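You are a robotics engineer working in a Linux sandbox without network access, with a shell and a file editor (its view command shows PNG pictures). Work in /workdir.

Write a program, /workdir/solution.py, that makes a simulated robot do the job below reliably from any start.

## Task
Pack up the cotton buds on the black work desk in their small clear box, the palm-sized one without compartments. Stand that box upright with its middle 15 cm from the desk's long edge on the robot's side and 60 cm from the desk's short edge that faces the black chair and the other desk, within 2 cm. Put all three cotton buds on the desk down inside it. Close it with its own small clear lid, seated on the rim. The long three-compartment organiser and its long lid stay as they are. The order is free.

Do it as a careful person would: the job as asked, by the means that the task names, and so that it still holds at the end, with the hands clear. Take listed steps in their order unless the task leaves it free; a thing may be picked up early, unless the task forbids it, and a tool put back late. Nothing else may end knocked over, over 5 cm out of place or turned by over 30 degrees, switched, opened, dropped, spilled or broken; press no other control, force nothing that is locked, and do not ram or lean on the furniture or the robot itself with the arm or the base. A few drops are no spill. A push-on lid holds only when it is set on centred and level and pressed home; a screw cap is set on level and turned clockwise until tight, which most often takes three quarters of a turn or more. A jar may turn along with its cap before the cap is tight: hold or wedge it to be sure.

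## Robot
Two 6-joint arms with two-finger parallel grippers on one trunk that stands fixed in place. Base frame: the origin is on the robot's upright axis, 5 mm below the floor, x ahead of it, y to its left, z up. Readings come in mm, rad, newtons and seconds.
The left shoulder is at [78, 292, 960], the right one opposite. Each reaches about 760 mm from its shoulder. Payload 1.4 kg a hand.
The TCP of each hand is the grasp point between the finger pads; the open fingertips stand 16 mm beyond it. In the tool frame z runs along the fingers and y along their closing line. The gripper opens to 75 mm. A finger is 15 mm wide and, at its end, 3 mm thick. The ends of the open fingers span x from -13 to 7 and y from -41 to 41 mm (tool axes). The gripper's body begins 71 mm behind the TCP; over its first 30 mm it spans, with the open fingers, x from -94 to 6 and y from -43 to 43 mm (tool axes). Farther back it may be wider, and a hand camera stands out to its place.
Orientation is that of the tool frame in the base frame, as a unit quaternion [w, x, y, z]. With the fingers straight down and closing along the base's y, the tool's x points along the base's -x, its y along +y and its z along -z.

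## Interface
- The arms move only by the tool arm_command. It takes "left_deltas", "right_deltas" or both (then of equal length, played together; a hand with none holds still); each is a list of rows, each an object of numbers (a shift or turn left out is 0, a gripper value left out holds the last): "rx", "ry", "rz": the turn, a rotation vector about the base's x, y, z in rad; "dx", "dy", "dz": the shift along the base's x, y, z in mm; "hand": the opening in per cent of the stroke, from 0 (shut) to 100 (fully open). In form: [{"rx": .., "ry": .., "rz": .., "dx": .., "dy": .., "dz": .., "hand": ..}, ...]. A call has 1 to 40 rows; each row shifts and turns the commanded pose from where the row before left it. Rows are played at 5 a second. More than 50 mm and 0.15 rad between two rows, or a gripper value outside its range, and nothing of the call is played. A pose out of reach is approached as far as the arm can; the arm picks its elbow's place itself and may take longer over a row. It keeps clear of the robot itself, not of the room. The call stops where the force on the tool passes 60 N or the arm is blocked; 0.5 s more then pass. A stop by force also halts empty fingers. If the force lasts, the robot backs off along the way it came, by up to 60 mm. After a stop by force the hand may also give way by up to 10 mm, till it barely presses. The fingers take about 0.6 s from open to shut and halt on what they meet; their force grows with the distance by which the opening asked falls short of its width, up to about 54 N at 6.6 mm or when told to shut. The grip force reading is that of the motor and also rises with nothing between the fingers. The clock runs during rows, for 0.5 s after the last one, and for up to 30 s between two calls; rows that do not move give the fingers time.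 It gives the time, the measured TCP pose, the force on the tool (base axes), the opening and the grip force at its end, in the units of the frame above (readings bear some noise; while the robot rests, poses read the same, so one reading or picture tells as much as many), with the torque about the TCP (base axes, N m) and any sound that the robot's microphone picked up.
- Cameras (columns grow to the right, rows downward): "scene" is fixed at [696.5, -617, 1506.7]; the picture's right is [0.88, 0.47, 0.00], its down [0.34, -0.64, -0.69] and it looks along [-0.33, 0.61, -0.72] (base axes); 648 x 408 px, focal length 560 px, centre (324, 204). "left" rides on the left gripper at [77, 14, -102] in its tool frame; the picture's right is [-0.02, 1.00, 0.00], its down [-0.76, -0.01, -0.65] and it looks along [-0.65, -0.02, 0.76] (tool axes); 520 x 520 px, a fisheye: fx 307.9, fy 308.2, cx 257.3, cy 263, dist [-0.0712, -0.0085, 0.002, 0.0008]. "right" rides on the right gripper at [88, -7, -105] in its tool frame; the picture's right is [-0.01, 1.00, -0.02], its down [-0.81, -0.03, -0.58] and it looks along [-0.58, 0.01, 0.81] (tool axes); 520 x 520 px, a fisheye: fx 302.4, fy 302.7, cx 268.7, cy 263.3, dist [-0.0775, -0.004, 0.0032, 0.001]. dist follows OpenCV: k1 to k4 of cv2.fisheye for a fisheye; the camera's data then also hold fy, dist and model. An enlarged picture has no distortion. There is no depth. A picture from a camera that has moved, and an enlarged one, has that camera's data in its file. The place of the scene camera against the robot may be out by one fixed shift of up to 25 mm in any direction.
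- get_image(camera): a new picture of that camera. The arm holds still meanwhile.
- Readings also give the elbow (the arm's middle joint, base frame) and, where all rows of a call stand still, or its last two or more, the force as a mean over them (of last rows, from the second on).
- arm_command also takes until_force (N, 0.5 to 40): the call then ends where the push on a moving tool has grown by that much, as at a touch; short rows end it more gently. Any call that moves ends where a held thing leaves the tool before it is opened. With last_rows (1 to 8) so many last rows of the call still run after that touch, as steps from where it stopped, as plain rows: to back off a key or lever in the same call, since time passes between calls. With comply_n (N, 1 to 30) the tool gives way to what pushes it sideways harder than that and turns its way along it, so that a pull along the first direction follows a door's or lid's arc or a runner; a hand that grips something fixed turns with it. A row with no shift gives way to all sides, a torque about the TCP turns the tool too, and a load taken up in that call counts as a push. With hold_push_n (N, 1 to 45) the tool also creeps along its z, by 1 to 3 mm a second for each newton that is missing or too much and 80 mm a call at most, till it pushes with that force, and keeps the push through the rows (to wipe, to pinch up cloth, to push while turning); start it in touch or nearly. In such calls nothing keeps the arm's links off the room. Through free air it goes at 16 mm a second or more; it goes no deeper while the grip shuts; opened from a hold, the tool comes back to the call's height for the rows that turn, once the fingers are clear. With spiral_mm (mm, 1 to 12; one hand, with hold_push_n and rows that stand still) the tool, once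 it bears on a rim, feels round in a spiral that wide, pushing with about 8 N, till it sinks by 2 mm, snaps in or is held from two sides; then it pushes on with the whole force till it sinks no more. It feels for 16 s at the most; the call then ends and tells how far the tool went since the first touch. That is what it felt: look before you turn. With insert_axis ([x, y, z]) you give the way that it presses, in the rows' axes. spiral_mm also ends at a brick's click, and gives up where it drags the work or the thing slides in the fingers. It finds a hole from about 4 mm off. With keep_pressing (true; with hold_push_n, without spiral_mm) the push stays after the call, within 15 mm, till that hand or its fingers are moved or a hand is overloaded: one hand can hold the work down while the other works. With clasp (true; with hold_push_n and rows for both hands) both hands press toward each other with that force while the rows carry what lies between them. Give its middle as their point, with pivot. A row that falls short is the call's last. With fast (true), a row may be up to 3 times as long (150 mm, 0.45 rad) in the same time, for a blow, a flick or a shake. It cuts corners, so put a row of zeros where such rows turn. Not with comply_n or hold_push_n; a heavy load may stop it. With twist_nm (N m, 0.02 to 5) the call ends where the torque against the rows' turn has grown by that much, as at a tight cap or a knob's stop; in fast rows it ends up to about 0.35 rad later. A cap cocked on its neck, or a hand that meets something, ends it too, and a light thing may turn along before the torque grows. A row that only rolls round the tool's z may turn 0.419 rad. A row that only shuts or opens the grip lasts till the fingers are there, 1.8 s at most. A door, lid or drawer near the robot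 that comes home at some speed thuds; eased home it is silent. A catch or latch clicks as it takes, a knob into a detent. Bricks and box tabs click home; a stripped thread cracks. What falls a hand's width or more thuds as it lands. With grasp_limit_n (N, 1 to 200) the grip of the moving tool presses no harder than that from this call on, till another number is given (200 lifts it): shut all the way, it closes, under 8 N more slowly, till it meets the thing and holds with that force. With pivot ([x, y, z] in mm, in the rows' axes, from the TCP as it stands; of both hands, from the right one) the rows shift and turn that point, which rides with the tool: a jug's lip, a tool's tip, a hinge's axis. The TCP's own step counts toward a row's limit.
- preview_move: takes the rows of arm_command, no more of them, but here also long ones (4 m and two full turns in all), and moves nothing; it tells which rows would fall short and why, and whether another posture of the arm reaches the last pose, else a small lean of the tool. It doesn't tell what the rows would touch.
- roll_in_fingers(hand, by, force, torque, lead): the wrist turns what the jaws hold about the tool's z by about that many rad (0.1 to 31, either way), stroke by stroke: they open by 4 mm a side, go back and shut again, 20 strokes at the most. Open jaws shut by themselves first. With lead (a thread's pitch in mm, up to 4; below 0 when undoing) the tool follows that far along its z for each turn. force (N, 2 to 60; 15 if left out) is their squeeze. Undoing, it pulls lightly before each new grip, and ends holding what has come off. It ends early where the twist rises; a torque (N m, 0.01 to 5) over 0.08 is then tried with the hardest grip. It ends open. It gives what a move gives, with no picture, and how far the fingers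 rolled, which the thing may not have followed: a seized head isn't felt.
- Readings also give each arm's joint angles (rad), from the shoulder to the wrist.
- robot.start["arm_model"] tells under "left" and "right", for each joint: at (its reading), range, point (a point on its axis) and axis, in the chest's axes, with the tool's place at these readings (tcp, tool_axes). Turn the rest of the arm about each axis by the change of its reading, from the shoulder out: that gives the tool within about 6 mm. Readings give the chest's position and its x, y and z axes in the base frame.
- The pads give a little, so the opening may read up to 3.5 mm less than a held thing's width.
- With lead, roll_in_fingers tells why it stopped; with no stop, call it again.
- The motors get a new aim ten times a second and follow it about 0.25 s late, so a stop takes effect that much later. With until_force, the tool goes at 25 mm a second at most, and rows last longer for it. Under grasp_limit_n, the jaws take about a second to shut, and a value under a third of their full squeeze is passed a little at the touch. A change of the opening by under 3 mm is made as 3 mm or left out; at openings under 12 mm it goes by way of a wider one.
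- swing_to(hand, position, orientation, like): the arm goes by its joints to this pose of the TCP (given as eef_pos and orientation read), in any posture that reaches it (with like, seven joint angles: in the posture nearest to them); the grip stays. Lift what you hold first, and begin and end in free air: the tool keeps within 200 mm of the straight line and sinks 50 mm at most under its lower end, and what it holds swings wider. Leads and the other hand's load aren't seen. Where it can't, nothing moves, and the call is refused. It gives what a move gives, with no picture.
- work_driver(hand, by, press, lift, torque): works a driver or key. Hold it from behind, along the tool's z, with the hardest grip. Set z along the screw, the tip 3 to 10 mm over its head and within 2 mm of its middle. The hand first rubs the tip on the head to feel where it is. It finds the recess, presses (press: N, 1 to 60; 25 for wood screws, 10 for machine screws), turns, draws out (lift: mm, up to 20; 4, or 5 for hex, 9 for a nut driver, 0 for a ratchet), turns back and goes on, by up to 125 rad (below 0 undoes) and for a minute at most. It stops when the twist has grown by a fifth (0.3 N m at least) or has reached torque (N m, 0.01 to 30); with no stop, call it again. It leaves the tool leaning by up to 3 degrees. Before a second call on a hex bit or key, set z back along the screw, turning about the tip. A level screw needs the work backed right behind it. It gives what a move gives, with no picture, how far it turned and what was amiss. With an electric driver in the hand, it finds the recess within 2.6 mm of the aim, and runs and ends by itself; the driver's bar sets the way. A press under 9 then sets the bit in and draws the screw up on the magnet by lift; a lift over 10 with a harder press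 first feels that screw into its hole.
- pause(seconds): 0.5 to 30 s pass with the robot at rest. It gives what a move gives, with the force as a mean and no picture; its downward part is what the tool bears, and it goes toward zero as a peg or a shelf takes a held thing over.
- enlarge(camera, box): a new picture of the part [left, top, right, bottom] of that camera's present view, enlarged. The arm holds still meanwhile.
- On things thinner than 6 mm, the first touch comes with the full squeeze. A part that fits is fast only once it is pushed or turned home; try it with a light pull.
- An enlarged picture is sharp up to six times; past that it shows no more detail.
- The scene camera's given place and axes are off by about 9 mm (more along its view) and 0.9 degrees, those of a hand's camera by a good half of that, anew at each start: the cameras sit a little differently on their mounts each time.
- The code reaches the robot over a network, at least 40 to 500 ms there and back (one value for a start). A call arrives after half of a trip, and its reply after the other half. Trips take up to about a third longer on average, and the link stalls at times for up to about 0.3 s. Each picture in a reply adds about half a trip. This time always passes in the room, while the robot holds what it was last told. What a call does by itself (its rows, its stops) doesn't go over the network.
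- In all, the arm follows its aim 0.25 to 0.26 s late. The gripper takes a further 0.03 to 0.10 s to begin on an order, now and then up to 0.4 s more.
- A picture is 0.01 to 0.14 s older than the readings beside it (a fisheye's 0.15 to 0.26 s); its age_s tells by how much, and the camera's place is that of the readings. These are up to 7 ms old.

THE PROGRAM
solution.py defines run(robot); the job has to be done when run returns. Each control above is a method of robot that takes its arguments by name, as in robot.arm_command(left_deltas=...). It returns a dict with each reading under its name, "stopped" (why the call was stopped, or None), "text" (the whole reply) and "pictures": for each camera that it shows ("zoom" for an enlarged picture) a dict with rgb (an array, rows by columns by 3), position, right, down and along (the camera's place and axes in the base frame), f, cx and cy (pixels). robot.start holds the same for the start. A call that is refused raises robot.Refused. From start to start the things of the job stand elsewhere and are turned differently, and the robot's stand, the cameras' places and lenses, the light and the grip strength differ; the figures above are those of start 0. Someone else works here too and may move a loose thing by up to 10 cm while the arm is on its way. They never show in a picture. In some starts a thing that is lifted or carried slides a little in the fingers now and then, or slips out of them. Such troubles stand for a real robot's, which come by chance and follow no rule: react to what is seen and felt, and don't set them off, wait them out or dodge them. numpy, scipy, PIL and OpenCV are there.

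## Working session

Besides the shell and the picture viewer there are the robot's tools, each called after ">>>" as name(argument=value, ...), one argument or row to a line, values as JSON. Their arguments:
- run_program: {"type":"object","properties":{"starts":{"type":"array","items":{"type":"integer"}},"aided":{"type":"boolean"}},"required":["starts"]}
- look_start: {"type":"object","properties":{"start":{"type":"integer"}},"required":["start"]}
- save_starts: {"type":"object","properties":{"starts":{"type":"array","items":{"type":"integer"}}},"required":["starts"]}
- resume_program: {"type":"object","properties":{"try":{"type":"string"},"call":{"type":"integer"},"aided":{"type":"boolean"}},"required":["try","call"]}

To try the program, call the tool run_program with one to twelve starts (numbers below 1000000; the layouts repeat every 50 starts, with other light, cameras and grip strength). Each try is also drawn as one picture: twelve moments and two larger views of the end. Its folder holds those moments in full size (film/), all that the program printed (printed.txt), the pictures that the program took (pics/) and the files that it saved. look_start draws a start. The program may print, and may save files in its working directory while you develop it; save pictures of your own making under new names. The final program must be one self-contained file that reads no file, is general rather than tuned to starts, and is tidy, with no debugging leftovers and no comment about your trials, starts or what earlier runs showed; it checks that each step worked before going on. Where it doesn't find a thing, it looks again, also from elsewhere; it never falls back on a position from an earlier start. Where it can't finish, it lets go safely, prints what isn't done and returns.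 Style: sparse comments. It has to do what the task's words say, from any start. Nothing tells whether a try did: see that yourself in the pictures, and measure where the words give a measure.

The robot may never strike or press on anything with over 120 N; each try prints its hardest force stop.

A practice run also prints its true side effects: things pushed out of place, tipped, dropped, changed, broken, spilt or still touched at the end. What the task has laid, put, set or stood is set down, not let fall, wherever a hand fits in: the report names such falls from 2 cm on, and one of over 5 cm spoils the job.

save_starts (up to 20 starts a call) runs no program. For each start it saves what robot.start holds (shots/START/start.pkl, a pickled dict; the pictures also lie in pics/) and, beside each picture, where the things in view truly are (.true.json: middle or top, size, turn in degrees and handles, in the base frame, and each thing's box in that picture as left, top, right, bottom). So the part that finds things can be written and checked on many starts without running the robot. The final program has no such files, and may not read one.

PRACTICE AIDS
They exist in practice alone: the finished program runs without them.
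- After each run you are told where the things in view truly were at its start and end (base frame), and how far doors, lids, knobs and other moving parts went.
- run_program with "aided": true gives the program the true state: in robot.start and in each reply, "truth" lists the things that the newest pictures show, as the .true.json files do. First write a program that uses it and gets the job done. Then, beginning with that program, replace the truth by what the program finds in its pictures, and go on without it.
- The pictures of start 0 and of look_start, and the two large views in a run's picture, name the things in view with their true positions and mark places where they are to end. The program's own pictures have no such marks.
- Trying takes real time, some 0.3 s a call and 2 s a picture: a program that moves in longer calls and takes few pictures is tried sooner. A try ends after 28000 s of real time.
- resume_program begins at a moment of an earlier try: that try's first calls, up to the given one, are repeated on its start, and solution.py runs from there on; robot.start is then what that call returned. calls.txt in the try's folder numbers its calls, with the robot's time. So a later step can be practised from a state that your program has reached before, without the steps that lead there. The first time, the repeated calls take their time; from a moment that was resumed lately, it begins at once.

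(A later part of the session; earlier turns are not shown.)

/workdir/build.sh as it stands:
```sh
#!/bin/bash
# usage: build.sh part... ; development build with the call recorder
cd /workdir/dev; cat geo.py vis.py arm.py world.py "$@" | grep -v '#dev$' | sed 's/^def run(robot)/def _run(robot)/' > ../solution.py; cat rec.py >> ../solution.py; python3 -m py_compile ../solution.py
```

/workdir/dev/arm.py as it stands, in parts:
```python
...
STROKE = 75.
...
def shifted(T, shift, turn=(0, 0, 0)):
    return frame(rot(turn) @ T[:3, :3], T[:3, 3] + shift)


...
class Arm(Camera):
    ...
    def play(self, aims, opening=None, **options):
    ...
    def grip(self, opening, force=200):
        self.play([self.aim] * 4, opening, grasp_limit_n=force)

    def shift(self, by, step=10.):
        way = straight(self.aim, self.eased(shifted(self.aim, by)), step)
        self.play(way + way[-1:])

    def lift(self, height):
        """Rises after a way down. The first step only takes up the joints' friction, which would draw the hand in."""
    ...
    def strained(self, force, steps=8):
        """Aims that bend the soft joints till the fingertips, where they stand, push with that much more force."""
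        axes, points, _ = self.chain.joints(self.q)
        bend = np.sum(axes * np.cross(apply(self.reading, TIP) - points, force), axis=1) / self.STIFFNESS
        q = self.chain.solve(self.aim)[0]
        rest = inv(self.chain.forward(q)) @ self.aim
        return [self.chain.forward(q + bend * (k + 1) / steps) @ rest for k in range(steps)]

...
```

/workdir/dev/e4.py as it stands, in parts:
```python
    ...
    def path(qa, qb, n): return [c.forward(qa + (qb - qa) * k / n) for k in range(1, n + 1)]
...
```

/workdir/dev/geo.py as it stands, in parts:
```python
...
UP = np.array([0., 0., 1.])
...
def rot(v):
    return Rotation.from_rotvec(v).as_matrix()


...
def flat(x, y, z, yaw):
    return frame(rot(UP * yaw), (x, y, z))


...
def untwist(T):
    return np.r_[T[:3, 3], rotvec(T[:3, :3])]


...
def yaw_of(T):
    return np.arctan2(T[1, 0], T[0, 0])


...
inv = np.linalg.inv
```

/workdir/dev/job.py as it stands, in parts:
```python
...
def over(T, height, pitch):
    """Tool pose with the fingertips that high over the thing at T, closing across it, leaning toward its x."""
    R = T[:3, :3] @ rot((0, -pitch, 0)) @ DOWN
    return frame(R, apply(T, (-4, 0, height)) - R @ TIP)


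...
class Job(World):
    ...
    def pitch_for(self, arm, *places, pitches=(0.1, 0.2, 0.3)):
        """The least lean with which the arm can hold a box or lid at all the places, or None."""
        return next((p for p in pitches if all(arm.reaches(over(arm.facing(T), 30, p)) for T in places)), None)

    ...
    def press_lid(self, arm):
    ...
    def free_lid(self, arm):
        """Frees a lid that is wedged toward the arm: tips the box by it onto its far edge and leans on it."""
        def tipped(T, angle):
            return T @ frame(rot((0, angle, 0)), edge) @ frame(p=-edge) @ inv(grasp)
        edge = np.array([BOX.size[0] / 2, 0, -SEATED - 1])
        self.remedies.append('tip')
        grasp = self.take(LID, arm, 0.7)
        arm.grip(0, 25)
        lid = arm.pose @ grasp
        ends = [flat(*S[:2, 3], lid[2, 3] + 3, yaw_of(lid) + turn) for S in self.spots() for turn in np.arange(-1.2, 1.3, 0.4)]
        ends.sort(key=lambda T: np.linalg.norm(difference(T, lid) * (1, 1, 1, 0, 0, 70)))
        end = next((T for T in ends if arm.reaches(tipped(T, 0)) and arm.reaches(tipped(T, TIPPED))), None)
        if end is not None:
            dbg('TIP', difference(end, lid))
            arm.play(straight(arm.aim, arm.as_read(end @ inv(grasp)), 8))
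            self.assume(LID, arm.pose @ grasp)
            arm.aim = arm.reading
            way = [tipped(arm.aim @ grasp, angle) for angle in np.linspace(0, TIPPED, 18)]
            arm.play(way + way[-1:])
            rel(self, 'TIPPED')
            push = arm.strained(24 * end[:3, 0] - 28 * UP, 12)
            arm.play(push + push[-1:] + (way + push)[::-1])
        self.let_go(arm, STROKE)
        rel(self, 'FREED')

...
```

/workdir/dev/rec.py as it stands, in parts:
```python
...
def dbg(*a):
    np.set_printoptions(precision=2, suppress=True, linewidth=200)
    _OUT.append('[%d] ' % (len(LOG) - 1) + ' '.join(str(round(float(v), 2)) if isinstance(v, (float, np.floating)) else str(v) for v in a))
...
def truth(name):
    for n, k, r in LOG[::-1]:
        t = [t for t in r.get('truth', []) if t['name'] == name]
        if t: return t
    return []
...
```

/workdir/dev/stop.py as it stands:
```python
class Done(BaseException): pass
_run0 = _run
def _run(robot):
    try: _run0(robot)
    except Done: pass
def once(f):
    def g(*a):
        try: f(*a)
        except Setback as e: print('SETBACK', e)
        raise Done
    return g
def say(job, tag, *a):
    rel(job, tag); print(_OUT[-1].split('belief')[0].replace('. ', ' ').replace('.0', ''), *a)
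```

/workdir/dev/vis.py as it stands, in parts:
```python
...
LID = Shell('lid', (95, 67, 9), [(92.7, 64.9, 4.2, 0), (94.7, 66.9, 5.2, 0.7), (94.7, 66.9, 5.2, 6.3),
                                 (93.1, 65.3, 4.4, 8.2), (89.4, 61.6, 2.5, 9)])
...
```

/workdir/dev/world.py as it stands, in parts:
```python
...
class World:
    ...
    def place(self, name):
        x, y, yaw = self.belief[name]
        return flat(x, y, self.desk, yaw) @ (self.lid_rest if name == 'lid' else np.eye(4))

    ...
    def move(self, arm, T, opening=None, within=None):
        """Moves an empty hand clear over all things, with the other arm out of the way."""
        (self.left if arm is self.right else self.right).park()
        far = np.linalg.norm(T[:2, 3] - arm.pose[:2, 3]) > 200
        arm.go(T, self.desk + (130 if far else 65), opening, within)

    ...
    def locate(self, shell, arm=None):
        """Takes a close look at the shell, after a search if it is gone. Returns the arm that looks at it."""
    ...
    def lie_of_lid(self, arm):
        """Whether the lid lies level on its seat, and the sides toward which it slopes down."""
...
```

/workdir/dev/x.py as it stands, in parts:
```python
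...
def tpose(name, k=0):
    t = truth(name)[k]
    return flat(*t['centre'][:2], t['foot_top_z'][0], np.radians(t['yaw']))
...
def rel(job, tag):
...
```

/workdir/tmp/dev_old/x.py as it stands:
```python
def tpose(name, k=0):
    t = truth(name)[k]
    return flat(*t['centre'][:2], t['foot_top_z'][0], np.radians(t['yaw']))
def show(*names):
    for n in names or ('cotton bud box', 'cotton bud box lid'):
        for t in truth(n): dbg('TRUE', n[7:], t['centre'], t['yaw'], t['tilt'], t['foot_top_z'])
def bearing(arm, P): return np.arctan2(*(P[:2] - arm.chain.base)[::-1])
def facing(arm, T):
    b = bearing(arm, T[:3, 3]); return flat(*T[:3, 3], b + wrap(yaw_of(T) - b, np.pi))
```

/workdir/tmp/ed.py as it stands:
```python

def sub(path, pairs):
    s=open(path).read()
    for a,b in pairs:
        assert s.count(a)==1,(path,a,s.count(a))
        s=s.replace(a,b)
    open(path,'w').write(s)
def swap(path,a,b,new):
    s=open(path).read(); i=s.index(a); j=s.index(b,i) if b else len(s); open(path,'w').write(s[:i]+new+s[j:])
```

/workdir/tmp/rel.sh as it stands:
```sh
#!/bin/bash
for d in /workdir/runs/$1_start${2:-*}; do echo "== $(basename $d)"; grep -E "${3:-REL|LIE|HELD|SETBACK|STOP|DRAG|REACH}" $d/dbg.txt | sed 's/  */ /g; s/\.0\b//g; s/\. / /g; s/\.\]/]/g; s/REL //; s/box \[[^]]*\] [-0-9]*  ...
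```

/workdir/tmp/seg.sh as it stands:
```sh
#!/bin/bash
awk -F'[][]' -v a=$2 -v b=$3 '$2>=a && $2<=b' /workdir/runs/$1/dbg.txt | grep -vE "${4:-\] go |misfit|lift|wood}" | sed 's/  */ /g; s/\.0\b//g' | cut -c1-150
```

>>> run_program(
  starts=[75,101,103,104,105,106,107,110,112,114,121,123],
  aided=true,
)

```text
start 75: the program ran to its end; ended at 705 s after 265 calls; force stops 0; side effects: none; picture: runs/052_start75/film.png
truly, at the start (base frame, mm): cotton bud box middle [502.0, -128.0, 756.0], turned 1.0 degrees; work desk top [727.0, 146.0, 746.0], turned -87.0 degrees; cotton bud middle [378.0, 334.0, 748.0], turned -91.0 degrees; cotton bud middle [430.0, 154.0, 748.0], turned 67.0 degrees; cotton bud middle [645.0, 189.0, 748.0], turned 137.0 degrees; cotton bud box lid middle [704.0, 41.0, 750.0], turned 129.0 degrees; practice tile middle [631.0, 431.0, 751.0], turned -52.0 degrees
truly, at the end (base frame, mm): cotton bud box middle [520.0, 132.0, 756.0], turned 10.0 degrees; work desk top [727.0, 146.0, 746.0], turned -87.0 degrees; cotton bud middle [514.0, 144.0, 752.0], turned -171.0 degrees; cotton bud middle [519.0, 121.0, 752.0], turned 9.0 degrees; cotton bud middle [518.0, 132.0, 752.0], turned -170.0 degrees; cotton bud box lid middle [520.0, 132.0, 765.0], turned -170.0 degrees; practice tile middle [631.0, 431.0, 751.0], turned -52.0 degrees; sixty second key middle [662.0, 598.0, 836.0], slid to -0.0 (shut 0.0, open 2.0)
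truly, parts that move: sixty second key slides from 0 (shut) to 2 (open) mm: -0 at the start, -0 to -0 on the way, -0 at the end; thirty second key slides from 0 (shut) to 2 (open) mm: -0 at the start, -0 to -0 on the way, -0 at the end
VERDICT goal [-2.  3.] buds 3 lid [0. 0. 9.] 0 setbacks 0 sets 1 presses 1

start 101: the program ran to its end; ended at 525 s after 202 calls; force stops 0; side effects: none; picture: runs/052_start101/film.png
truly, at the start (base frame, mm): cotton bud box middle [401.0, -124.0, 768.0], turned -3.0 degrees; work desk top [652.0, 47.0, 758.0], turned -91.0 degrees; cotton bud middle [428.0, 196.0, 760.0], turned -139.0 degrees; cotton bud middle [357.0, -3.0, 760.0], turned 64.0 degrees; cotton bud middle [586.0, 70.0, 760.0], turned 91.0 degrees; cotton bud box lid middle [582.0, -150.0, 763.0], turned 29.0 degrees; practice tile middle [559.0, 397.0, 763.0], turned -18.0 degrees; nail sticker sheet middle [658.0, -317.0, 759.0], its own corners [[635.0, -363.0, 758.0], [696.0, -352.0, 758.0], [681.0, -271.0, 758.0], [620.0, -283.0, 758.0]], 100% lying open
truly, at the end (base frame, mm): cotton bud box middle [442.0, 39.0, 768.0], turned -7.0 degrees; work desk top [652.0, 47.0, 758.0], turned -91.0 degrees; cotton bud middle [435.0, 16.0, 764.0], turned 173.0 degrees; cotton bud middle [439.0, 46.0, 764.0], turned -6.0 degrees; cotton bud middle [440.0, 36.0, 764.0], turned 174.0 degrees; cotton bud box lid middle [442.0, 39.0, 778.0], turned -7.0 degrees; practice tile middle [559.0, 397.0, 763.0], turned -18.0 degrees; sixty second key middle [616.0, 502.0, 848.0], slid to -0.0 (shut 0.0, open 2.0); thirty second key middle [617.0, 586.0, 848.0], slid to -0.0 (shut 0.0, open 2.0); nail lamp middle [651.0, 544.0, 803.0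], turned -91.0 degrees
truly, parts that move: sixty second key slides from 0 (shut) to 2 (open) mm: -0 at the start, -0 to -0 on the way, -0 at the end; thirty second key slides from 0 (shut) to 2 (open) mm: -0 at the start, -0 to -0 on the way, -0 at the end
VERDICT goal [-4. -5.] buds 3 lid [ 0.  0. 10.] 0 setbacks 0 sets 1 presses 1

start 103: the program ran to its end; ended at 741 s after 265 calls; force stops 0; side effects: none; picture: runs/052_start103/film.png
truly, at the start (base frame, mm): cotton bud box middle [480.0, -187.0, 764.0], turned 9.0 degrees; work desk top [681.0, 107.0, 754.0], turned -84.0 degrees; cotton bud middle [376.0, 126.0, 756.0], turned 128.0 degrees; cotton bud middle [468.0, -70.0, 756.0], turned 62.0 degrees; cotton bud middle [546.0, 321.0, 756.0], turned -77.0 degrees; cotton bud box lid middle [659.0, -92.0, 758.0], turned 73.0 degrees; practice tile middle [574.0, 434.0, 759.0], turned 4.0 degrees
truly, at the end (base frame, mm): cotton bud box middle [480.0, 77.0, 764.0], turned -3.0 degrees; work desk top [681.0, 107.0, 754.0], turned -84.0 degrees; cotton bud middle [474.0, 52.0, 760.0], turned 177.0 degrees; cotton bud middle [476.0, 80.0, 760.0], turned 3.0 degrees; cotton bud middle [475.0, 66.0, 760.0], turned -3.0 degrees; cotton bud box lid middle [480.0, 77.0, 773.0], turned -3.0 degrees; sixty second key middle [596.0, 555.0, 844.0], slid to -0.0 (shut 0.0, open 2.0); practice tile middle [574.0, 434.0, 759.0], turned 4.0 degrees; thirty second key middle [588.0, 639.0, 844.0], slid to -0.0 (shut 0.0, open 2.0); nail lamp middle [626.0, 600.0, 798.0], turned -84.0 degrees
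truly, parts that move: sixty second key slides from 0 (shut) to 2 (open) mm: -0 at the start, -0 to -0 on the way, -0 at the end; thirty second key slides from 0 (shut) to 2 (open) mm: -0 at the start, -0 to -0 on the way, -0 at the end
VERDICT goal [ 3. -2.] buds 3 lid [0. 0. 9.] 0 setbacks 0 sets 1 presses 1

start 104: the program ran to its end; ended at 518 s after 220 calls; force stops 0; side effects: none; picture: runs/052_start104/film.png
truly, at the start (base frame, mm): cotton bud box middle [416.0, -318.0, 758.0], turned -1.0 degrees; work desk top [682.0, 13.0, 748.0], turned -94.0 degrees; cotton bud middle [376.0, 94.0, 750.0], turned 142.0 degrees; cotton bud middle [397.0, -155.0, 750.0], turned -81.0 degrees; cotton bud middle [591.0, 96.0, 750.0], turned 161.0 degrees; cotton bud box lid middle [589.0, -108.0, 752.0], turned 150.0 degrees; practice tile middle [638.0, 315.0, 753.0], turned -51.0 degrees; nail sticker sheet middle [668.0, -352.0, 748.0], its own corners [[643.0, -396.0, 748.0], [704.0, -388.0, 748.0], [694.0, -307.0, 748.0], [632.0, -315.0, 748.0]], 100% lying open
truly, at the end (base frame, mm): cotton bud box middle [475.0, 17.0, 758.0], turned -8.0 degrees; work desk top [682.0, 13.0, 748.0], turned -94.0 degrees; cotton bud middle [469.0, 4.0, 754.0], turned 172.0 degrees; cotton bud middle [475.0, 29.0, 754.0], turned 170.0 degrees; cotton bud middle [473.0, 16.0, 754.0], turned 171.0 degrees; cotton bud box lid middle [475.0, 17.0, 767.0], turned 172.0 degrees; sixty second key middle [671.0, 469.0, 838.0], slid to -0.0 (shut 0.0, open 2.0); thirty second key middle [676.0, 553.0, 838.0], slid to -0.0 (shut 0.0, open 2.0); practice tile middle [638.0, 315.0, 753.0], turned -51.0 degrees
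truly, parts that move: sixty second key slides from 0 (shut) to 2 (open) mm: -0 at the start, -0 to -0 on the way, -0 at the end; thirty second key slides from 0 (shut) to 2 (open) mm: -0 at the start, -0 to -0 on the way, -0 at the end
VERDICT goal [-1. -4.] buds 3 lid [0. 0. 9.] 0 setbacks 0 sets 1 presses 1

start 105: the program ran to its end; ended at 567 s after 233 calls; force stops 0; side effects: none; picture: runs/052_start105/film.png
truly, at the start (base frame, mm): cotton bud box middle [387.0, -257.0, 765.0], turned -1.0 degrees; work desk top [664.0, 75.0, 755.0], turned -85.0 degrees; cotton bud middle [527.0, 183.0, 757.0], turned -90.0 degrees; cotton bud middle [400.0, -117.0, 757.0], turned -134.0 degrees; cotton bud middle [407.0, 248.0, 757.0], turned -117.0 degrees; cotton bud box lid middle [603.0, -135.0, 760.0], turned 61.0 degrees
truly, at the end (base frame, mm): cotton bud box middle [461.0, 46.0, 765.0], turned 0.0 degrees; work desk top [664.0, 75.0, 755.0], turned -85.0 degrees; cotton bud middle [457.0, 43.0, 761.0], turned 3.0 degrees; cotton bud middle [457.0, 53.0, 761.0], turned -178.0 degrees; cotton bud middle [459.0, 23.0, 761.0], turned -180.0 degrees; cotton bud box lid middle [461.0, 46.0, 775.0], turned 0.0 degrees; sixty second key middle [586.0, 524.0, 845.0], slid to -0.0 (shut 0.0, open 2.0); thirty second key middle [579.0, 608.0, 845.0], slid to -0.0 (shut 0.0, open 2.0); nail lamp middle [616.0, 569.0, 800.0], turned -85.0 degrees; practice tile middle [615.0, 407.0, 760.0], turned -12.0 degrees
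truly, parts that move: sixty second key slides from 0 (shut) to 2 (open) mm: -0 at the start, -0 to -0 on the way, -0 at the end; thirty second key slides from 0 (shut) to 2 (open) mm: -0 at the start, -0 to -0 on the way, -0 at the end
VERDICT goal [ 2. -5.] buds 3 lid [ 0.  0. 10.] 0 setbacks 0 sets 1 presses 1

start 106: the program ran to its end; ended at 528 s after 211 calls; force stops 0; side effects: none; picture: runs/052_start106/film.png
truly, at the start (base frame, mm): cotton bud box middle [380.0, -306.0, 752.0], turned -7.0 degrees; work desk top [655.0, -34.0, 742.0], turned -96.0 degrees; cotton bud middle [448.0, 74.0, 744.0], turned 108.0 degrees; cotton bud middle [338.0, -112.0, 744.0], turned -31.0 degrees; cotton bud middle [540.0, 10.0, 744.0], turned -68.0 degrees; cotton bud box lid middle [478.0, -186.0, 747.0], turned -66.0 degrees
truly, at the end (base frame, mm): cotton bud box middle [451.0, -18.0, 752.0], turned -11.0 degrees; work desk top [655.0, -34.0, 742.0], turned -96.0 degrees; cotton bud middle [446.0, -34.0, 748.0], turned 169.0 degrees; cotton bud middle [448.0, -11.0, 748.0], turned -9.0 degrees; cotton bud middle [449.0, -21.0, 748.0], turned -11.0 degrees; cotton bud box lid middle [452.0, -18.0, 762.0], turned -11.0 degrees; sixty second key middle [663.0, 422.0, 832.0], slid to -0.0 (shut 0.0, open 2.0); thirty second key middle [672.0, 506.0, 832.0], slid to -0.0 (shut 0.0, open 2.0); nail sticker sheet middle [625.0, -398.0, 743.0], its own corners [[598.0, -441.0, 742.0], [660.0, -436.0, 742.0], [653.0, -354.0, 742.0], [591.0, -359.0, 742.0]], 100% lying open
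truly, parts that move: sixty second key slides from 0 (shut) to 2 (open) mm: -0 at the start, -0 to -0 on the way, -0 at the end; thirty second key slides from 0 (shut) to 2 (open) mm: -0 at the start, -0 to -0 on the way, -0 at the end
VERDICT goal [2. 1.] buds 3 lid [ 1.  0. 10.] 0 setbacks 0 sets 1 presses 1

start 107: the program ran to its end; ended at 592 s after 236 calls; force stops 1, the hardest at 60 N; side effects: none; picture: runs/052_start107/film.png
truly, at the start (base frame, mm): cotton bud box middle [370.0, -222.0, 759.0], turned -8.0 degrees; work desk top [670.0, -20.0, 749.0], turned -93.0 degrees; cotton bud middle [486.0, 151.0, 751.0], turned 148.0 degrees; cotton bud middle [394.0, -155.0, 751.0], turned 0.0 degrees; cotton bud middle [455.0, 208.0, 751.0], turned -4.0 degrees; cotton bud box lid middle [519.0, -185.0, 753.0], turned -82.0 degrees; practice tile middle [616.0, 272.0, 754.0], turned -16.0 degrees; nail sticker sheet middle [661.0, -385.0, 750.0], its own corners [[636.0, -430.0, 749.0], [697.0, -421.0, 749.0], [686.0, -340.0, 749.0], [624.0, -348.0, 749.0]], 100% lying open; silver stud pouch middle [748.0, -176.0, 752.0]; pink bead pouch middle [746.0, -100.0, 752.0]
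truly, at the end (base frame, mm): cotton bud box middle [465.0, -22.0, 759.0], turned -8.0 degrees; work desk top [670.0, -20.0, 749.0], turned -93.0 degrees; cotton bud middle [459.0, -33.0, 755.0], turned 174.0 degrees; cotton bud middle [462.0, -17.0, 755.0], turned -6.0 degrees; cotton bud middle [458.0, -45.0, 755.0], turned -7.0 degrees; cotton bud box lid middle [466.0, -22.0, 768.0], turned 172.0 degrees; sixty second key middle [653.0, 436.0, 839.0], slid to -0.0 (shut 0.0, open 2.0); thirty second key middle [657.0, 520.0, 839.0], slid to -0.0 (shut 0.0, open 2.0); practice tile middle [616.0, 272.0, 754.0], turned -16.0 degrees; nail lamp middle [689.0, 476.0, 794.0], turned -93.0 degrees
truly, parts that move: sixty second key slides from 0 (shut) to 2 (open) mm: -0 at the start, -0 to -0 on the way, -0 at the end; thirty second key slides from 0 (shut) to 2 (open) mm: -0 at the start, -0 to -0 on the way, -0 at the end
VERDICT goal [ 1. -6.] buds 3 lid [1. 0. 9.] 0 setbacks 0 sets 1 presses 1

start 110: the program ran to its end; ended at 720 s after 246 calls; force stops 0; side effects: none; picture: runs/052_start110/film.png
truly, at the start (base frame, mm): cotton bud box middle [434.0, -250.0, 751.0], turned -4.0 degrees; work desk top [733.0, -52.0, 741.0], turned -95.0 degrees; cotton bud middle [589.0, 37.0, 743.0], turned -33.0 degrees; cotton bud middle [493.0, -169.0, 743.0], turned -92.0 degrees; cotton bud middle [636.0, 151.0, 743.0], turned 149.0 degrees; cotton bud box lid middle [602.0, -188.0, 745.0], turned -165.0 degrees
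truly, at the end (base frame, mm): cotton bud box middle [527.0, -42.0, 751.0], turned -13.0 degrees; work desk top [733.0, -52.0, 741.0], turned -95.0 degrees; cotton bud middle [518.0, -62.0, 747.0], turned -11.0 degrees; cotton bud middle [524.0, -37.0, 747.0], turned 167.0 degrees; cotton bud middle [522.0, -49.0, 747.0], turned 169.0 degrees; cotton bud box lid middle [527.0, -42.0, 760.0], turned 167.0 degrees
truly, parts that move: thirty second key slides from 0 (shut) to 2 (open) mm: -0 at the start, -0 to -0 on the way, -0 at the end
VERDICT goal [-0. -1.] buds 3 lid [0. 0. 9.] 0 setbacks 0 sets 1 presses 1

start 112: the program ran to its end; ended at 603 s after 201 calls; force stops 0; side effects: none; picture: runs/052_start112/film.png
truly, at the start (base frame, mm): cotton bud box middle [336.0, -239.0, 760.0], turned 3.0 degrees; work desk top [650.0, 59.0, 750.0], turned -89.0 degrees; cotton bud middle [342.0, 238.0, 752.0], turned -171.0 degrees; cotton bud middle [339.0, 61.0, 752.0], turned 43.0 degrees; cotton bud middle [421.0, 217.0, 752.0], turned 132.0 degrees; cotton bud box lid middle [538.0, -183.0, 754.0], turned -39.0 degrees; nail sticker sheet middle [667.0, -305.0, 750.0], its own corners [[645.0, -352.0, 750.0], [706.0, -339.0, 750.0], [688.0, -259.0, 750.0], [628.0, -272.0, 750.0]], 100% lying open; practice tile middle [556.0, 407.0, 755.0], turned -26.0 degrees; black bead pouch middle [754.0, -240.0, 757.0]; silver stud pouch middle [739.0, -91.0, 753.0]
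truly, at the end (base frame, mm): cotton bud box middle [441.0, 48.0, 760.0], turned -2.0 degrees; work desk top [650.0, 59.0, 750.0], turned -89.0 degrees; cotton bud middle [436.0, 25.0, 756.0], turned 178.0 degrees; cotton bud middle [436.0, 50.0, 756.0], turned -3.0 degrees; cotton bud middle [436.0, 39.0, 756.0], turned 177.0 degrees; cotton bud box lid middle [441.0, 48.0, 769.0], turned -2.0 degrees; sixty second key middle [600.0, 513.0, 840.0], slid to -0.0 (shut 0.0, open 2.0); practice tile middle [556.0, 407.0, 755.0], turned -26.0 degrees; thirty second key middle [598.0, 597.0, 840.0], slid to -0.0 (shut 0.0, open 2.0); nail lamp middle [633.0, 555.0, 795.0], turned -89.0 degrees
truly, parts that move: sixty second key slides from 0 (shut) to 2 (open) mm: -0 at the start, -0 to -0 on the way, -0 at the end; thirty second key slides from 0 (shut) to 2 (open) mm: -0 at the start, -0 to -0 on the way, -0 at the end
VERDICT goal [-3. -1.] buds 3 lid [0. 0. 9.] 0 setbacks 0 sets 1 presses 1

start 114: the program ran to its end; ended at 714 s after 269 calls; force stops 0; side effects: none; picture: runs/052_start114/film.png
truly, at the start (base frame, mm): cotton bud box middle [402.0, -243.0, 768.0], turned 0.0 degrees; work desk top [736.0, 22.0, 758.0], turned -95.0 degrees; cotton bud middle [602.0, 232.0, 760.0], turned 131.0 degrees; cotton bud middle [432.0, -44.0, 760.0], turned 15.0 degrees; cotton bud middle [567.0, 172.0, 760.0], turned -10.0 degrees; cotton bud box lid middle [676.0, -177.0, 762.0], turned -117.0 degrees
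truly, at the end (base frame, mm): cotton bud box middle [534.0, 28.0, 768.0], turned -9.0 degrees; work desk top [736.0, 22.0, 758.0], turned -95.0 degrees; cotton bud middle [528.0, 12.0, 764.0], turned 171.0 degrees; cotton bud middle [530.0, 24.0, 764.0], turned -10.0 degrees; cotton bud middle [528.0, 6.0, 764.0], turned -8.0 degrees; cotton bud box lid middle [534.0, 28.0, 777.0], turned 171.0 degrees
truly, parts that move: thirty second key slides from 0 (shut) to 2 (open) mm: -0 at the start, -0 to -0 on the way, -0 at the end
VERDICT goal [ 4. -5.] buds 3 lid [0. 0. 9.] 0 setbacks 0 sets 1 presses 1

start 121: the program ran to its end; ended at 967 s after 357 calls; force stops 0; side effects: bud box tipped; picture: runs/052_start121/film.png
truly, at the start (base frame, mm): cotton bud box middle [442.0, -271.0, 768.0], turned -5.0 degrees; work desk top [699.0, 34.0, 758.0], turned -93.0 degrees; cotton bud middle [409.0, 229.0, 760.0], turned 145.0 degrees; cotton bud middle [368.0, -177.0, 760.0], turned -118.0 degrees; cotton bud middle [576.0, 229.0, 760.0], turned 117.0 degrees; cotton bud box lid middle [631.0, 31.0, 762.0], turned -153.0 degrees
truly, at the end (base frame, mm): cotton bud box middle [423.0, 113.0, 774.0], turned -137.0 degrees; work desk top [699.0, 34.0, 758.0], turned -93.0 degrees; cotton bud middle [414.0, 105.0, 764.0], turned 86.0 degrees; cotton bud middle [406.0, 127.0, 766.0], turned 44.0 degrees; cotton bud middle [414.0, 117.0, 766.0], turned 48.0 degrees; cotton bud box lid middle [426.0, 115.0, 762.0], turned 43.0 degrees; sixty second key middle [682.0, 490.0, 848.0], slid to -0.0 (shut 0.0, open 2.0); practice tile middle [639.0, 346.0, 763.0], turned -40.0 degrees
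truly, parts that move: sixty second key slides from 0 (shut) to 2 (open) mm: -0 at the start, -0 to -0 on the way, -0 at the end; thirty second key slides from 0 (shut) to 2 (open) mm: -0 at the start, -0 to -0 on the way, -0 at the end
Stopped, as the box was not found. Not done: closing the box; standing the box at its place
VERDICT goal [-70.  75.] buds 3 lid [  3.   2. -12.] 180 setbacks 0 sets 1 presses 1

start 123: the program ran to its end; ended at 653 s after 257 calls; force stops 0; side effects: none; picture: runs/052_start123/film.png
truly, at the start (base frame, mm): cotton bud box middle [506.0, -165.0, 757.0], turned 9.0 degrees; work desk top [710.0, 134.0, 747.0], turned -85.0 degrees; cotton bud middle [494.0, 344.0, 749.0], turned -92.0 degrees; cotton bud middle [487.0, -61.0, 749.0], turned -89.0 degrees; cotton bud middle [591.0, 332.0, 749.0], turned 36.0 degrees; cotton bud box lid middle [640.0, -64.0, 752.0], turned 15.0 degrees; practice tile middle [574.0, 462.0, 752.0], turned -52.0 degrees
truly, at the end (base frame, mm): cotton bud box middle [508.0, 111.0, 757.0], turned -1.0 degrees; work desk top [710.0, 134.0, 747.0], turned -85.0 degrees; cotton bud middle [509.0, 97.0, 753.0], turned 179.0 degrees; cotton bud middle [506.0, 123.0, 753.0], turned 179.0 degrees; cotton bud middle [503.0, 110.0, 753.0], turned -2.0 degrees; cotton bud box lid middle [508.0, 111.0, 767.0], turned -1.0 degrees; practice tile middle [574.0, 462.0, 752.0], turned -52.0 degrees; sixty second key middle [632.0, 584.0, 837.0], slid to -0.0 (shut 0.0, open 2.0); thirty second key middle [625.0, 668.0, 837.0], slid to -0.0 (shut 0.0, open 2.0)
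truly, parts that move: sixty second key slides from 0 (shut) to 2 (open) mm: -0 at the start, -0 to -0 on the way, -0 at the end; thirty second key slides from 0 (shut) to 2 (open) mm: -0 at the start, -0 to -0 on the way, -0 at the end
VERDICT goal [3. 1.] buds 3 lid [ 0.  0. 10.] 0 setbacks 0 sets 1 presses 1
```

```bash
cd /workdir && bash tmp/rel.sh 052 121 "REL|LIE|HELD|SETBACK|STOP|DRAG|REACH|TIP|TAKE|pushed|ON " | head -40; echo; bash tmp/rel.sh 052 '*' "REL" | cut -c1-70 | awk '/^==/{printf "\n%s ", $2; next} {gsub(/^\[[0-9]*\] /,""); sub(/ belief.*/,""); sub(/ lid/,""); sub(/tilt /,"t"); printf "| %s ", $0}'
```

```text
== 052_start121
[81] TAKE box right 0.1 59.8 [ 0.7 -0.94 18.75] [-0.2 0 3.8]
[150] TAKE box left 0.1 59.8 [ 1.86 -0.2 18.76] [-0.3 0.5 3.3]
[161] DRAG left 0.6 1.4 [649.94 35.25] [551.43 27.7 ]
[171] DRAG left 0.3 1.4 [558.95 19.46] [460.15 18.63]
[188] TAKE lid left 0.1 66.7 [ 0.3 -0.12 18.37] [ 2 -0.2 3.6]
[192] HELD 0.65 [-0.51 -0.37 -0.65 -0.11 0.12 -0.13]
[195] ON [-3.48 3.97 19.55 0.21 0.06 -0.22] [ 1.2 -0.8 2.3]
[196] ON lid [-4 4 14] 0 tilt 0 [20 29] belief [5 4]
[199] FREE lid [-5 2 14] 0 tilt 6 [14 34] belief [6 6]
[201] pushed left 0.1 7.96
[204] NUDGE lid [-5 0 12] -1 tilt 4 [14 30] belief [10 4]
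[206] pushed left 0.1 9.54
[209] NUDGE lid [-6 0 12] -1 tilt 4 [14 30] belief [11 4]
[217] LIE [ 6.69 6.96 10.18] 17.77 [-3.8 -0.76 56.87]
[222] PRESSED lid [-5 0 12] 0 tilt 3 [14 29] belief [4 4]
[230] LIE [5.78 6.45 7.64] 17.41 [-3.55 0.35 56.89]
[232] pushed left 0.1 8.62
[235] NUDGE lid [-5 0 12] -1 tilt 3 [14 29] belief [8 3]
[243] LIE [5.54 6.68 7.75] 17.36 [-3.94 0.03 56.86]
[249] TAKE lid left 0.7 66.7 [-10.08 -0.08 12.39] [-1.8 0.6 1.6]
[250] TIP [-53.19 -2.98 3 -0 0 0.8 ]
[253] TIPPED lid [ 6 5 11] -1 tilt 54 [12 95] belief [-29 -26]
[258] FREED lid [ 3 2 -12] 0 tilt 180 [-4 5] belief [9 5]


052_start101 | ON [-4 -3 15] 0 t0 [20 30] | FREE [-4 -4 14] 0 t6 [14 35] | NUDGE [-4 1 12] 0 t3 [15 29] | NUDGE [ 0 0 12] 0 t3 [15 29] | PRESSED [ 0 0 10] 0 t0 [15 24] 
052_start103 | ON [-2 -4 14] -1 t0 [19 29] | FREE [-2 -5 14] -1 t6 [14 34] | NUDGE [-9 4 14] 14 t0 [20 29] | NUDGE [ 0 -7 11] 0 t5 [14 29] | NUDGE [ 0 0 12] 0 t4 [14 30] | PRESSED [0 0 9] 0 t0 [15 24] 
052_start104 | ON [-3 -3 14] 1 t1 [19 29] | FREE [-3 -3 14] 0 t6 [14 34] | NUDGE [-4 0 12] 0 t3 [14 29] | NUDGE [ 1 0 11] 0 t2 [15 27] | PRESSED [1 0 9] 0 t0 [15 24] 
052_start105 | ON [-4 -7 15] 0 t1 [20 30] | FREE [-4 -8 14] 0 t6 [14 35] | NUDGE [-5 0 12] 0 t3 [15 29] | NUDGE [ 0 0 12] -1 t2 [16 28] | PRESSED [ 0 0 10] -1 t0 [15 24] 
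052_start106 | ON [-3 -2 15] 0 t0 [20 30] | FREE [-4 -2 15] 0 t6 [14 35] | NUDGE [-2 1 12] 0 t3 [15 29] | NUDGE [ 1 1 12] 0 t1 [16 27] | PRESSED [ 0 0 10] 0 t0 [15 24] 
052_start107 | ON [-4 -5 14] 0 t1 [19 29] | FREE [-4 -5 14] 0 t6 [14 34] | NUDGE [-4 1 12] 0 t3 [15 29] | NUDGE [ 0 0 11] 0 t2 [15 28] | PRESSED [0 0 9] 0 t0 [15 24] 
052_start110 | ON [-2 -3 15] 1 t0 [20 29] | FREE [-2 -4 14] 1 t6 [14 34] | NUDGE [-3 1 12] 0 t3 [15 29] | NUDGE [ 1 0 12] 0 t3 [15 30] | PRESSED [0 0 9] 0 t0 [15 24] 
052_start112 | ON [-3 -2 14] 0 t0 [20 29] | FREE [-4 -3 14] 0 t6 [14 34] | NUDGE [-4 0 12] 0 t3 [14 29] | NUDGE [ 0 0 12] 0 t3 [15 29] | PRESSED [0 0 9] 0 t0 [15 24] 
052_start114 | ON [-3 -3 14] 0 t0 [20 29] | FREE [-4 -4 14] 0 t6 [14 34] | NUDGE [-4 -1 14] 0 t6 [14 34] | NUDGE [ 0 -1 12] 0 t5 [14 29] | NUDGE [ 0 0 11] 0 t4 [14 28] | PRESSED [0 0 9] 0 t0 [15 24] 
052_start121 | ON [-4 4 14] 0 t0 [20 29] | FREE [-5 2 14] 0 t6 [14 34] | NUDGE [-5 0 12] -1 t4 [14 30] | NUDGE [-6 0 12] -1 t4 [14 30] | PRESSED [-5 0 12] 0 t3 [14 29] | NUDGE [-5 0 12] -1 t3 [14 29] | TIPPED [ 6 5 11] -1 t54 [12 95] | FREED [ 3 2 -12] 0 t180 [-4 5] 
052_start123 | ON [-3 -5 15] 0 t0 [20 30] | FREE [-4 -3 15] 0 t6 [14 35] | NUDGE [-4 0 12] 0 t3 [15 30] | NUDGE [ 0 0 12] 0 t2 [15 28] | PRESSED [ 0 -1 10] 0 t0 [15 24] 
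052_start75 | ON [-3 3 14] 0 t0 [19 29] | FREE [-3 4 14] 0 t6 [14 34] | NUDGE [-4 -1 11] 0 t3 [14 29] | NUDGE [ 0 0 12] 0 t2 [15 28] | PRESSED [1 0 9] 0 t0 [15 24] 
```

```bash
cd /workdir && python3 - <<'E'
import sys; sys.path.insert(0,'tmp')
from ed import *
sub('dev/job.py',[
("""            rel(self, 'TIPPED')
            push = arm.strained(24 * end[:3, 0] - 28 * UP, 12)
            arm.play(push + push[-1:] + (way + push)[::-1])
""","""            state(self, 'TIPPED', arm)  #dbg
            start = arm.reading
            for _ in range(6):
                if np.linalg.norm((arm.reading - start)[:3, 3]) < 8:
                    way += arm.strained(1.5 * end[:3, 0] - 5 * UP, 2)
                    arm.play(way[-2:] + way[-1:])
                    state(self, 'PUSHED', arm)  #dbg
            arm.play(way[::-1])
"""),
])
E
cat >> dev/x.py <<'E'
def state(self, tag, arm):
    if not truth('work desk'): return
    rel(self, tag); B, Ld = truth('cotton bud box')[0], truth('cotton bud box lid')[0]
    d = np.subtract(Ld['centre'], B['centre']); a = np.radians(B['tilt']); R = rot(-UP * yaw_of(arm.facing(tpose('cotton bud box'))))
    dbg('STATE', tag, B['centre'], 'tilts', B['tilt'], Ld['tilt'], 'foot', B['foot_top_z'][0], 'rel', (rot((0, -a, 0)) @ R @ d).round(1), (R @ arm.force).round(), 'tcp', (R @ arm.reading[:3, 3]).round(), arm.width)
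E
./build.sh x.py job.py; echo "052_start121 243" > resume.txt
```

```text
(no output)
```

>>> resume_program(
  try="052_start121",
  call=243,
  aided=true,
)

```text
start 121: the program ran to its end; ended at 1355 s after 277 calls; force stops 0; side effects: none; picture: runs/053_start121/film.png
truly, at the start (base frame, mm): cotton bud box middle [442.0, -271.0, 768.0], turned -5.0 degrees; work desk top [699.0, 34.0, 758.0], turned -93.0 degrees; cotton bud middle [409.0, 229.0, 760.0], turned 145.0 degrees; cotton bud middle [368.0, -177.0, 760.0], turned -118.0 degrees; cotton bud middle [576.0, 229.0, 760.0], turned 117.0 degrees; cotton bud box lid middle [631.0, 31.0, 762.0], turned -153.0 degrees
truly, at the end (base frame, mm): cotton bud box middle [459.0, 306.0, 768.0], turned 67.0 degrees; work desk top [699.0, 34.0, 758.0], turned -93.0 degrees; cotton bud middle [477.0, 303.0, 764.0], turned -119.0 degrees; cotton bud middle [444.0, 317.0, 764.0], turned -112.0 degrees; cotton bud middle [456.0, 312.0, 764.0], turned -113.0 degrees; cotton bud box lid middle [459.0, 306.0, 777.0], turned -112.0 degrees; sixty second key middle [682.0, 490.0, 848.0], slid to -0.0 (shut 0.0, open 2.0); practice tile middle [639.0, 346.0, 763.0], turned -40.0 degrees
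truly, parts that move: sixty second key slides from 0 (shut) to 2 (open) mm: -0 at the start, -0 to -0 on the way, -0 at the end; thirty second key slides from 0 (shut) to 2 (open) mm: -0 at the start, -0 to -0 on the way, -0 at the end
Stopped, as the box was moved. Not done: closing the box; standing the box at its place
VERDICT goal [-34. 268.] buds 3 lid [0. 0. 9.] 0 setbacks 3 sets 1 presses 8
```

```bash
cd /workdir && bash tmp/seg.sh 053_start121 243 400 | grep -E "STATE|TIP |FREED|LIE|PRESSED|DIFF"
```

```text
[243] LIE [5.54 6.68 7.75] 17.36 [-3.94 0.03 56.86]
[250] TIP [-52.79 -2.78 3. 0. 0. 0.8 ]
[253] STATE TIPPED [458, 140, 800] tilts 57 54 foot 758 rel [-5.4 0.2 11.9] [-4. 5. 4.] tcp [ 439. -207. 828.] 66.7
[255] STATE PUSHED [458, 140, 800] tilts 58 55 foot 757 rel [-5.6 0.1 11.8] [-6. 4. 9.] tcp [ 437. -215. 827.] 66.7
[257] STATE PUSHED [458, 141, 800] tilts 58 55 foot 757 rel [-5.2 -0.6 12.4] [-2. 0. 13.] tcp [ 438. -214. 827.] 66.7
[259] STATE PUSHED [459, 142, 800] tilts 58 55 foot 757 rel [-4.7 0.1 11.3] [-1. -4. 18.] tcp [ 439. -214. 826.] 66.7
[261] STATE PUSHED [459, 142, 800] tilts 58 55 foot 757 rel [-4.7 0.1 11.3] [-2. -4. 23.] tcp [ 440. -213. 825.] 66.7
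[263] STATE PUSHED [459, 143, 800] tilts 57 54 foot 757 rel [-0.9 -0.5 11.5] [-5. 1. 25.] tcp [ 442. -213. 821.] 66.7
[267] REL FREED box [431, 117] 44 lid [ 0. -1. 12.] 0 tilt 3 [14. 29.] belief [5. 5.]
[275] LIE [4.96 5.86 8.97] 17.79 [-2.42 -2.45 56.9 ]
[288] LIE [5.19 6.25 7.67] 17.3 [-2.59 -2.27 56.89]
[293] REL PRESSED box [462, 150] 43 lid [-1. -1. 12.] 0 tilt 3 [14. 29.] belief [4. 5.]
[301] LIE [5.06 6.02 7.86] 17.34 [-2.52 -2.33 56.89]
[306] REL PRESSED box [462, 150] 43 lid [-1. -1. 12.] 0 tilt 3 [14. 29.] belief [4. 4.]
[314] LIE [5.1 6.14 8.07] 17.42 [-2.48 -2.29 56.89]
[335] LIE [4.89 5.93 8.29] 17.21 [-2.53 -2.15 56.9 ]
[348] LIE [5.51 6.67 7.11] 18.65 [-2.72 -2.53 56.87]
[354] REL PRESSED box [493, 177] 44 lid [-1. 0. 12.] 0 tilt 3 [14. 29.] belief [5. 4.]
[362] LIE [5.53 6.79 7.01] 18.38 [-2.68 -2.52 56.87]
[375] LIE [5.48 7.45 6.72] 17.12 [-2.35 -2.56 56.87]
[385] LIE [5.52 7.66 6.95] 17.5 [-2.63 -2.52 56.87]
[390] REL PRESSED box [526, 212] 46 lid [-1. -1. 12.] 0 tilt 3 [14. 29.] belief [4. 4.]
[398] LIE [5.61 7.52 6.59] 17.65 [-2.67 -2.75 56.87]
```

```bash
cd /workdir && cp dev/job.py dev/job53.py && cat > dev/e26.py <<'E'
def squeeze_lid(self, arm, side):
    lid = arm.facing(self.place('lid'))
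    T = flat(*lid[:2, 3], self.desk + 10, yaw_of(lid))
    pitch = self.pitch_for(arm, T) or 0.35
    T = shifted(T, 1.5 * side, 0.24 * np.cross(side, UP))
    self.move(arm, over(T, 32, pitch), STROKE, within=1.5)
    arm.shift(-38 * T[:3, 2], 2)
    print('down', untwist(inv(over(T, 0, pitch)) @ arm.pose)[:3].round(1))
    arm.grip(0, 40)
    say(self, 'SQUEEZED', arm.width)
    arm.grip(STROKE)
    arm.shift(40 * T[:3, 2])
    arm.lift(20)
    say(self, 'OFF')
_nudge = Job.nudge_lid
@once
def trial(self, side):
    arm = self.worker
    _nudge(self, -arm.facing(self.place('lid'))[:3, 0] * (1, 1, 0)); say(self, 'X')
    _nudge(self, side); say(self, 'Y')
    self.locate(LID, arm)
    print(self.lie_of_lid(arm))
    squeeze_lid(self, arm, side)
    self.press_lid(arm); say(self, 'P')
Job.nudge_lid = trial
E
./build.sh x.py job.py stop.py e26.py; echo "052_start121 199" > resume.txt
```

```text
(no output)
```

>>> resume_program(
  try="052_start121",
  call=199,
  aided=true,
)

```text
start 121: the program ran to its end; ended at 584 s after 36 calls; force stops 0; side effects: none; picture: runs/054_start121/film.png
truly, at the start (base frame, mm): cotton bud box middle [442.0, -271.0, 768.0], turned -5.0 degrees; work desk top [699.0, 34.0, 758.0], turned -93.0 degrees; cotton bud middle [409.0, 229.0, 760.0], turned 145.0 degrees; cotton bud middle [368.0, -177.0, 760.0], turned -118.0 degrees; cotton bud middle [576.0, 229.0, 760.0], turned 117.0 degrees; cotton bud box lid middle [631.0, 31.0, 762.0], turned -153.0 degrees
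truly, at the end (base frame, mm): cotton bud box middle [442.0, 116.0, 768.0], turned -5.0 degrees; work desk top [699.0, 34.0, 758.0], turned -93.0 degrees; cotton bud middle [436.0, 101.0, 764.0], turned 176.0 degrees; cotton bud middle [440.0, 137.0, 764.0], turned 179.0 degrees; cotton bud middle [438.0, 125.0, 764.0], turned 174.0 degrees; cotton bud box lid middle [442.0, 116.0, 777.0], turned 175.0 degrees; sixty second key middle [682.0, 490.0, 848.0], slid to -0.0 (shut 0.0, open 2.0); practice tile middle [639.0, 346.0, 763.0], turned -40.0 degrees
truly, parts that move: sixty second key slides from 0 (shut) to 2 (open) mm: -0 at the start, -0 to -0 on the way, -0 at the end; thirty second key slides from 0 (shut) to 2 (open) mm: -0 at the start, -0 to -0 on the way, -0 at the end
[205] REL X box [448, 157] -5 lid [ 1  3 12.] 0 tilt 5 [14 29.] 
[211] REL Y box [443, 119] -4 lid [ 0 -1 12.] 0 tilt 2 [16 28.] 
(np.True_, [array([0.08, 1.  , 0.  ])])
down [-0.9 -0.2 -1.2]
[224] REL SQUEEZED box [442, 115] -5 lid [ 0 -1 12.] 0 tilt 2 [16 28.]  66.0
[228] REL OFF box [441, 117] -5 lid [ 1 -1 12.] 0 tilt 2 [16 28.] 
[234] REL P box [442, 116] -5 lid [0 0 9.] 0 tilt 0 [15 24.]
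```

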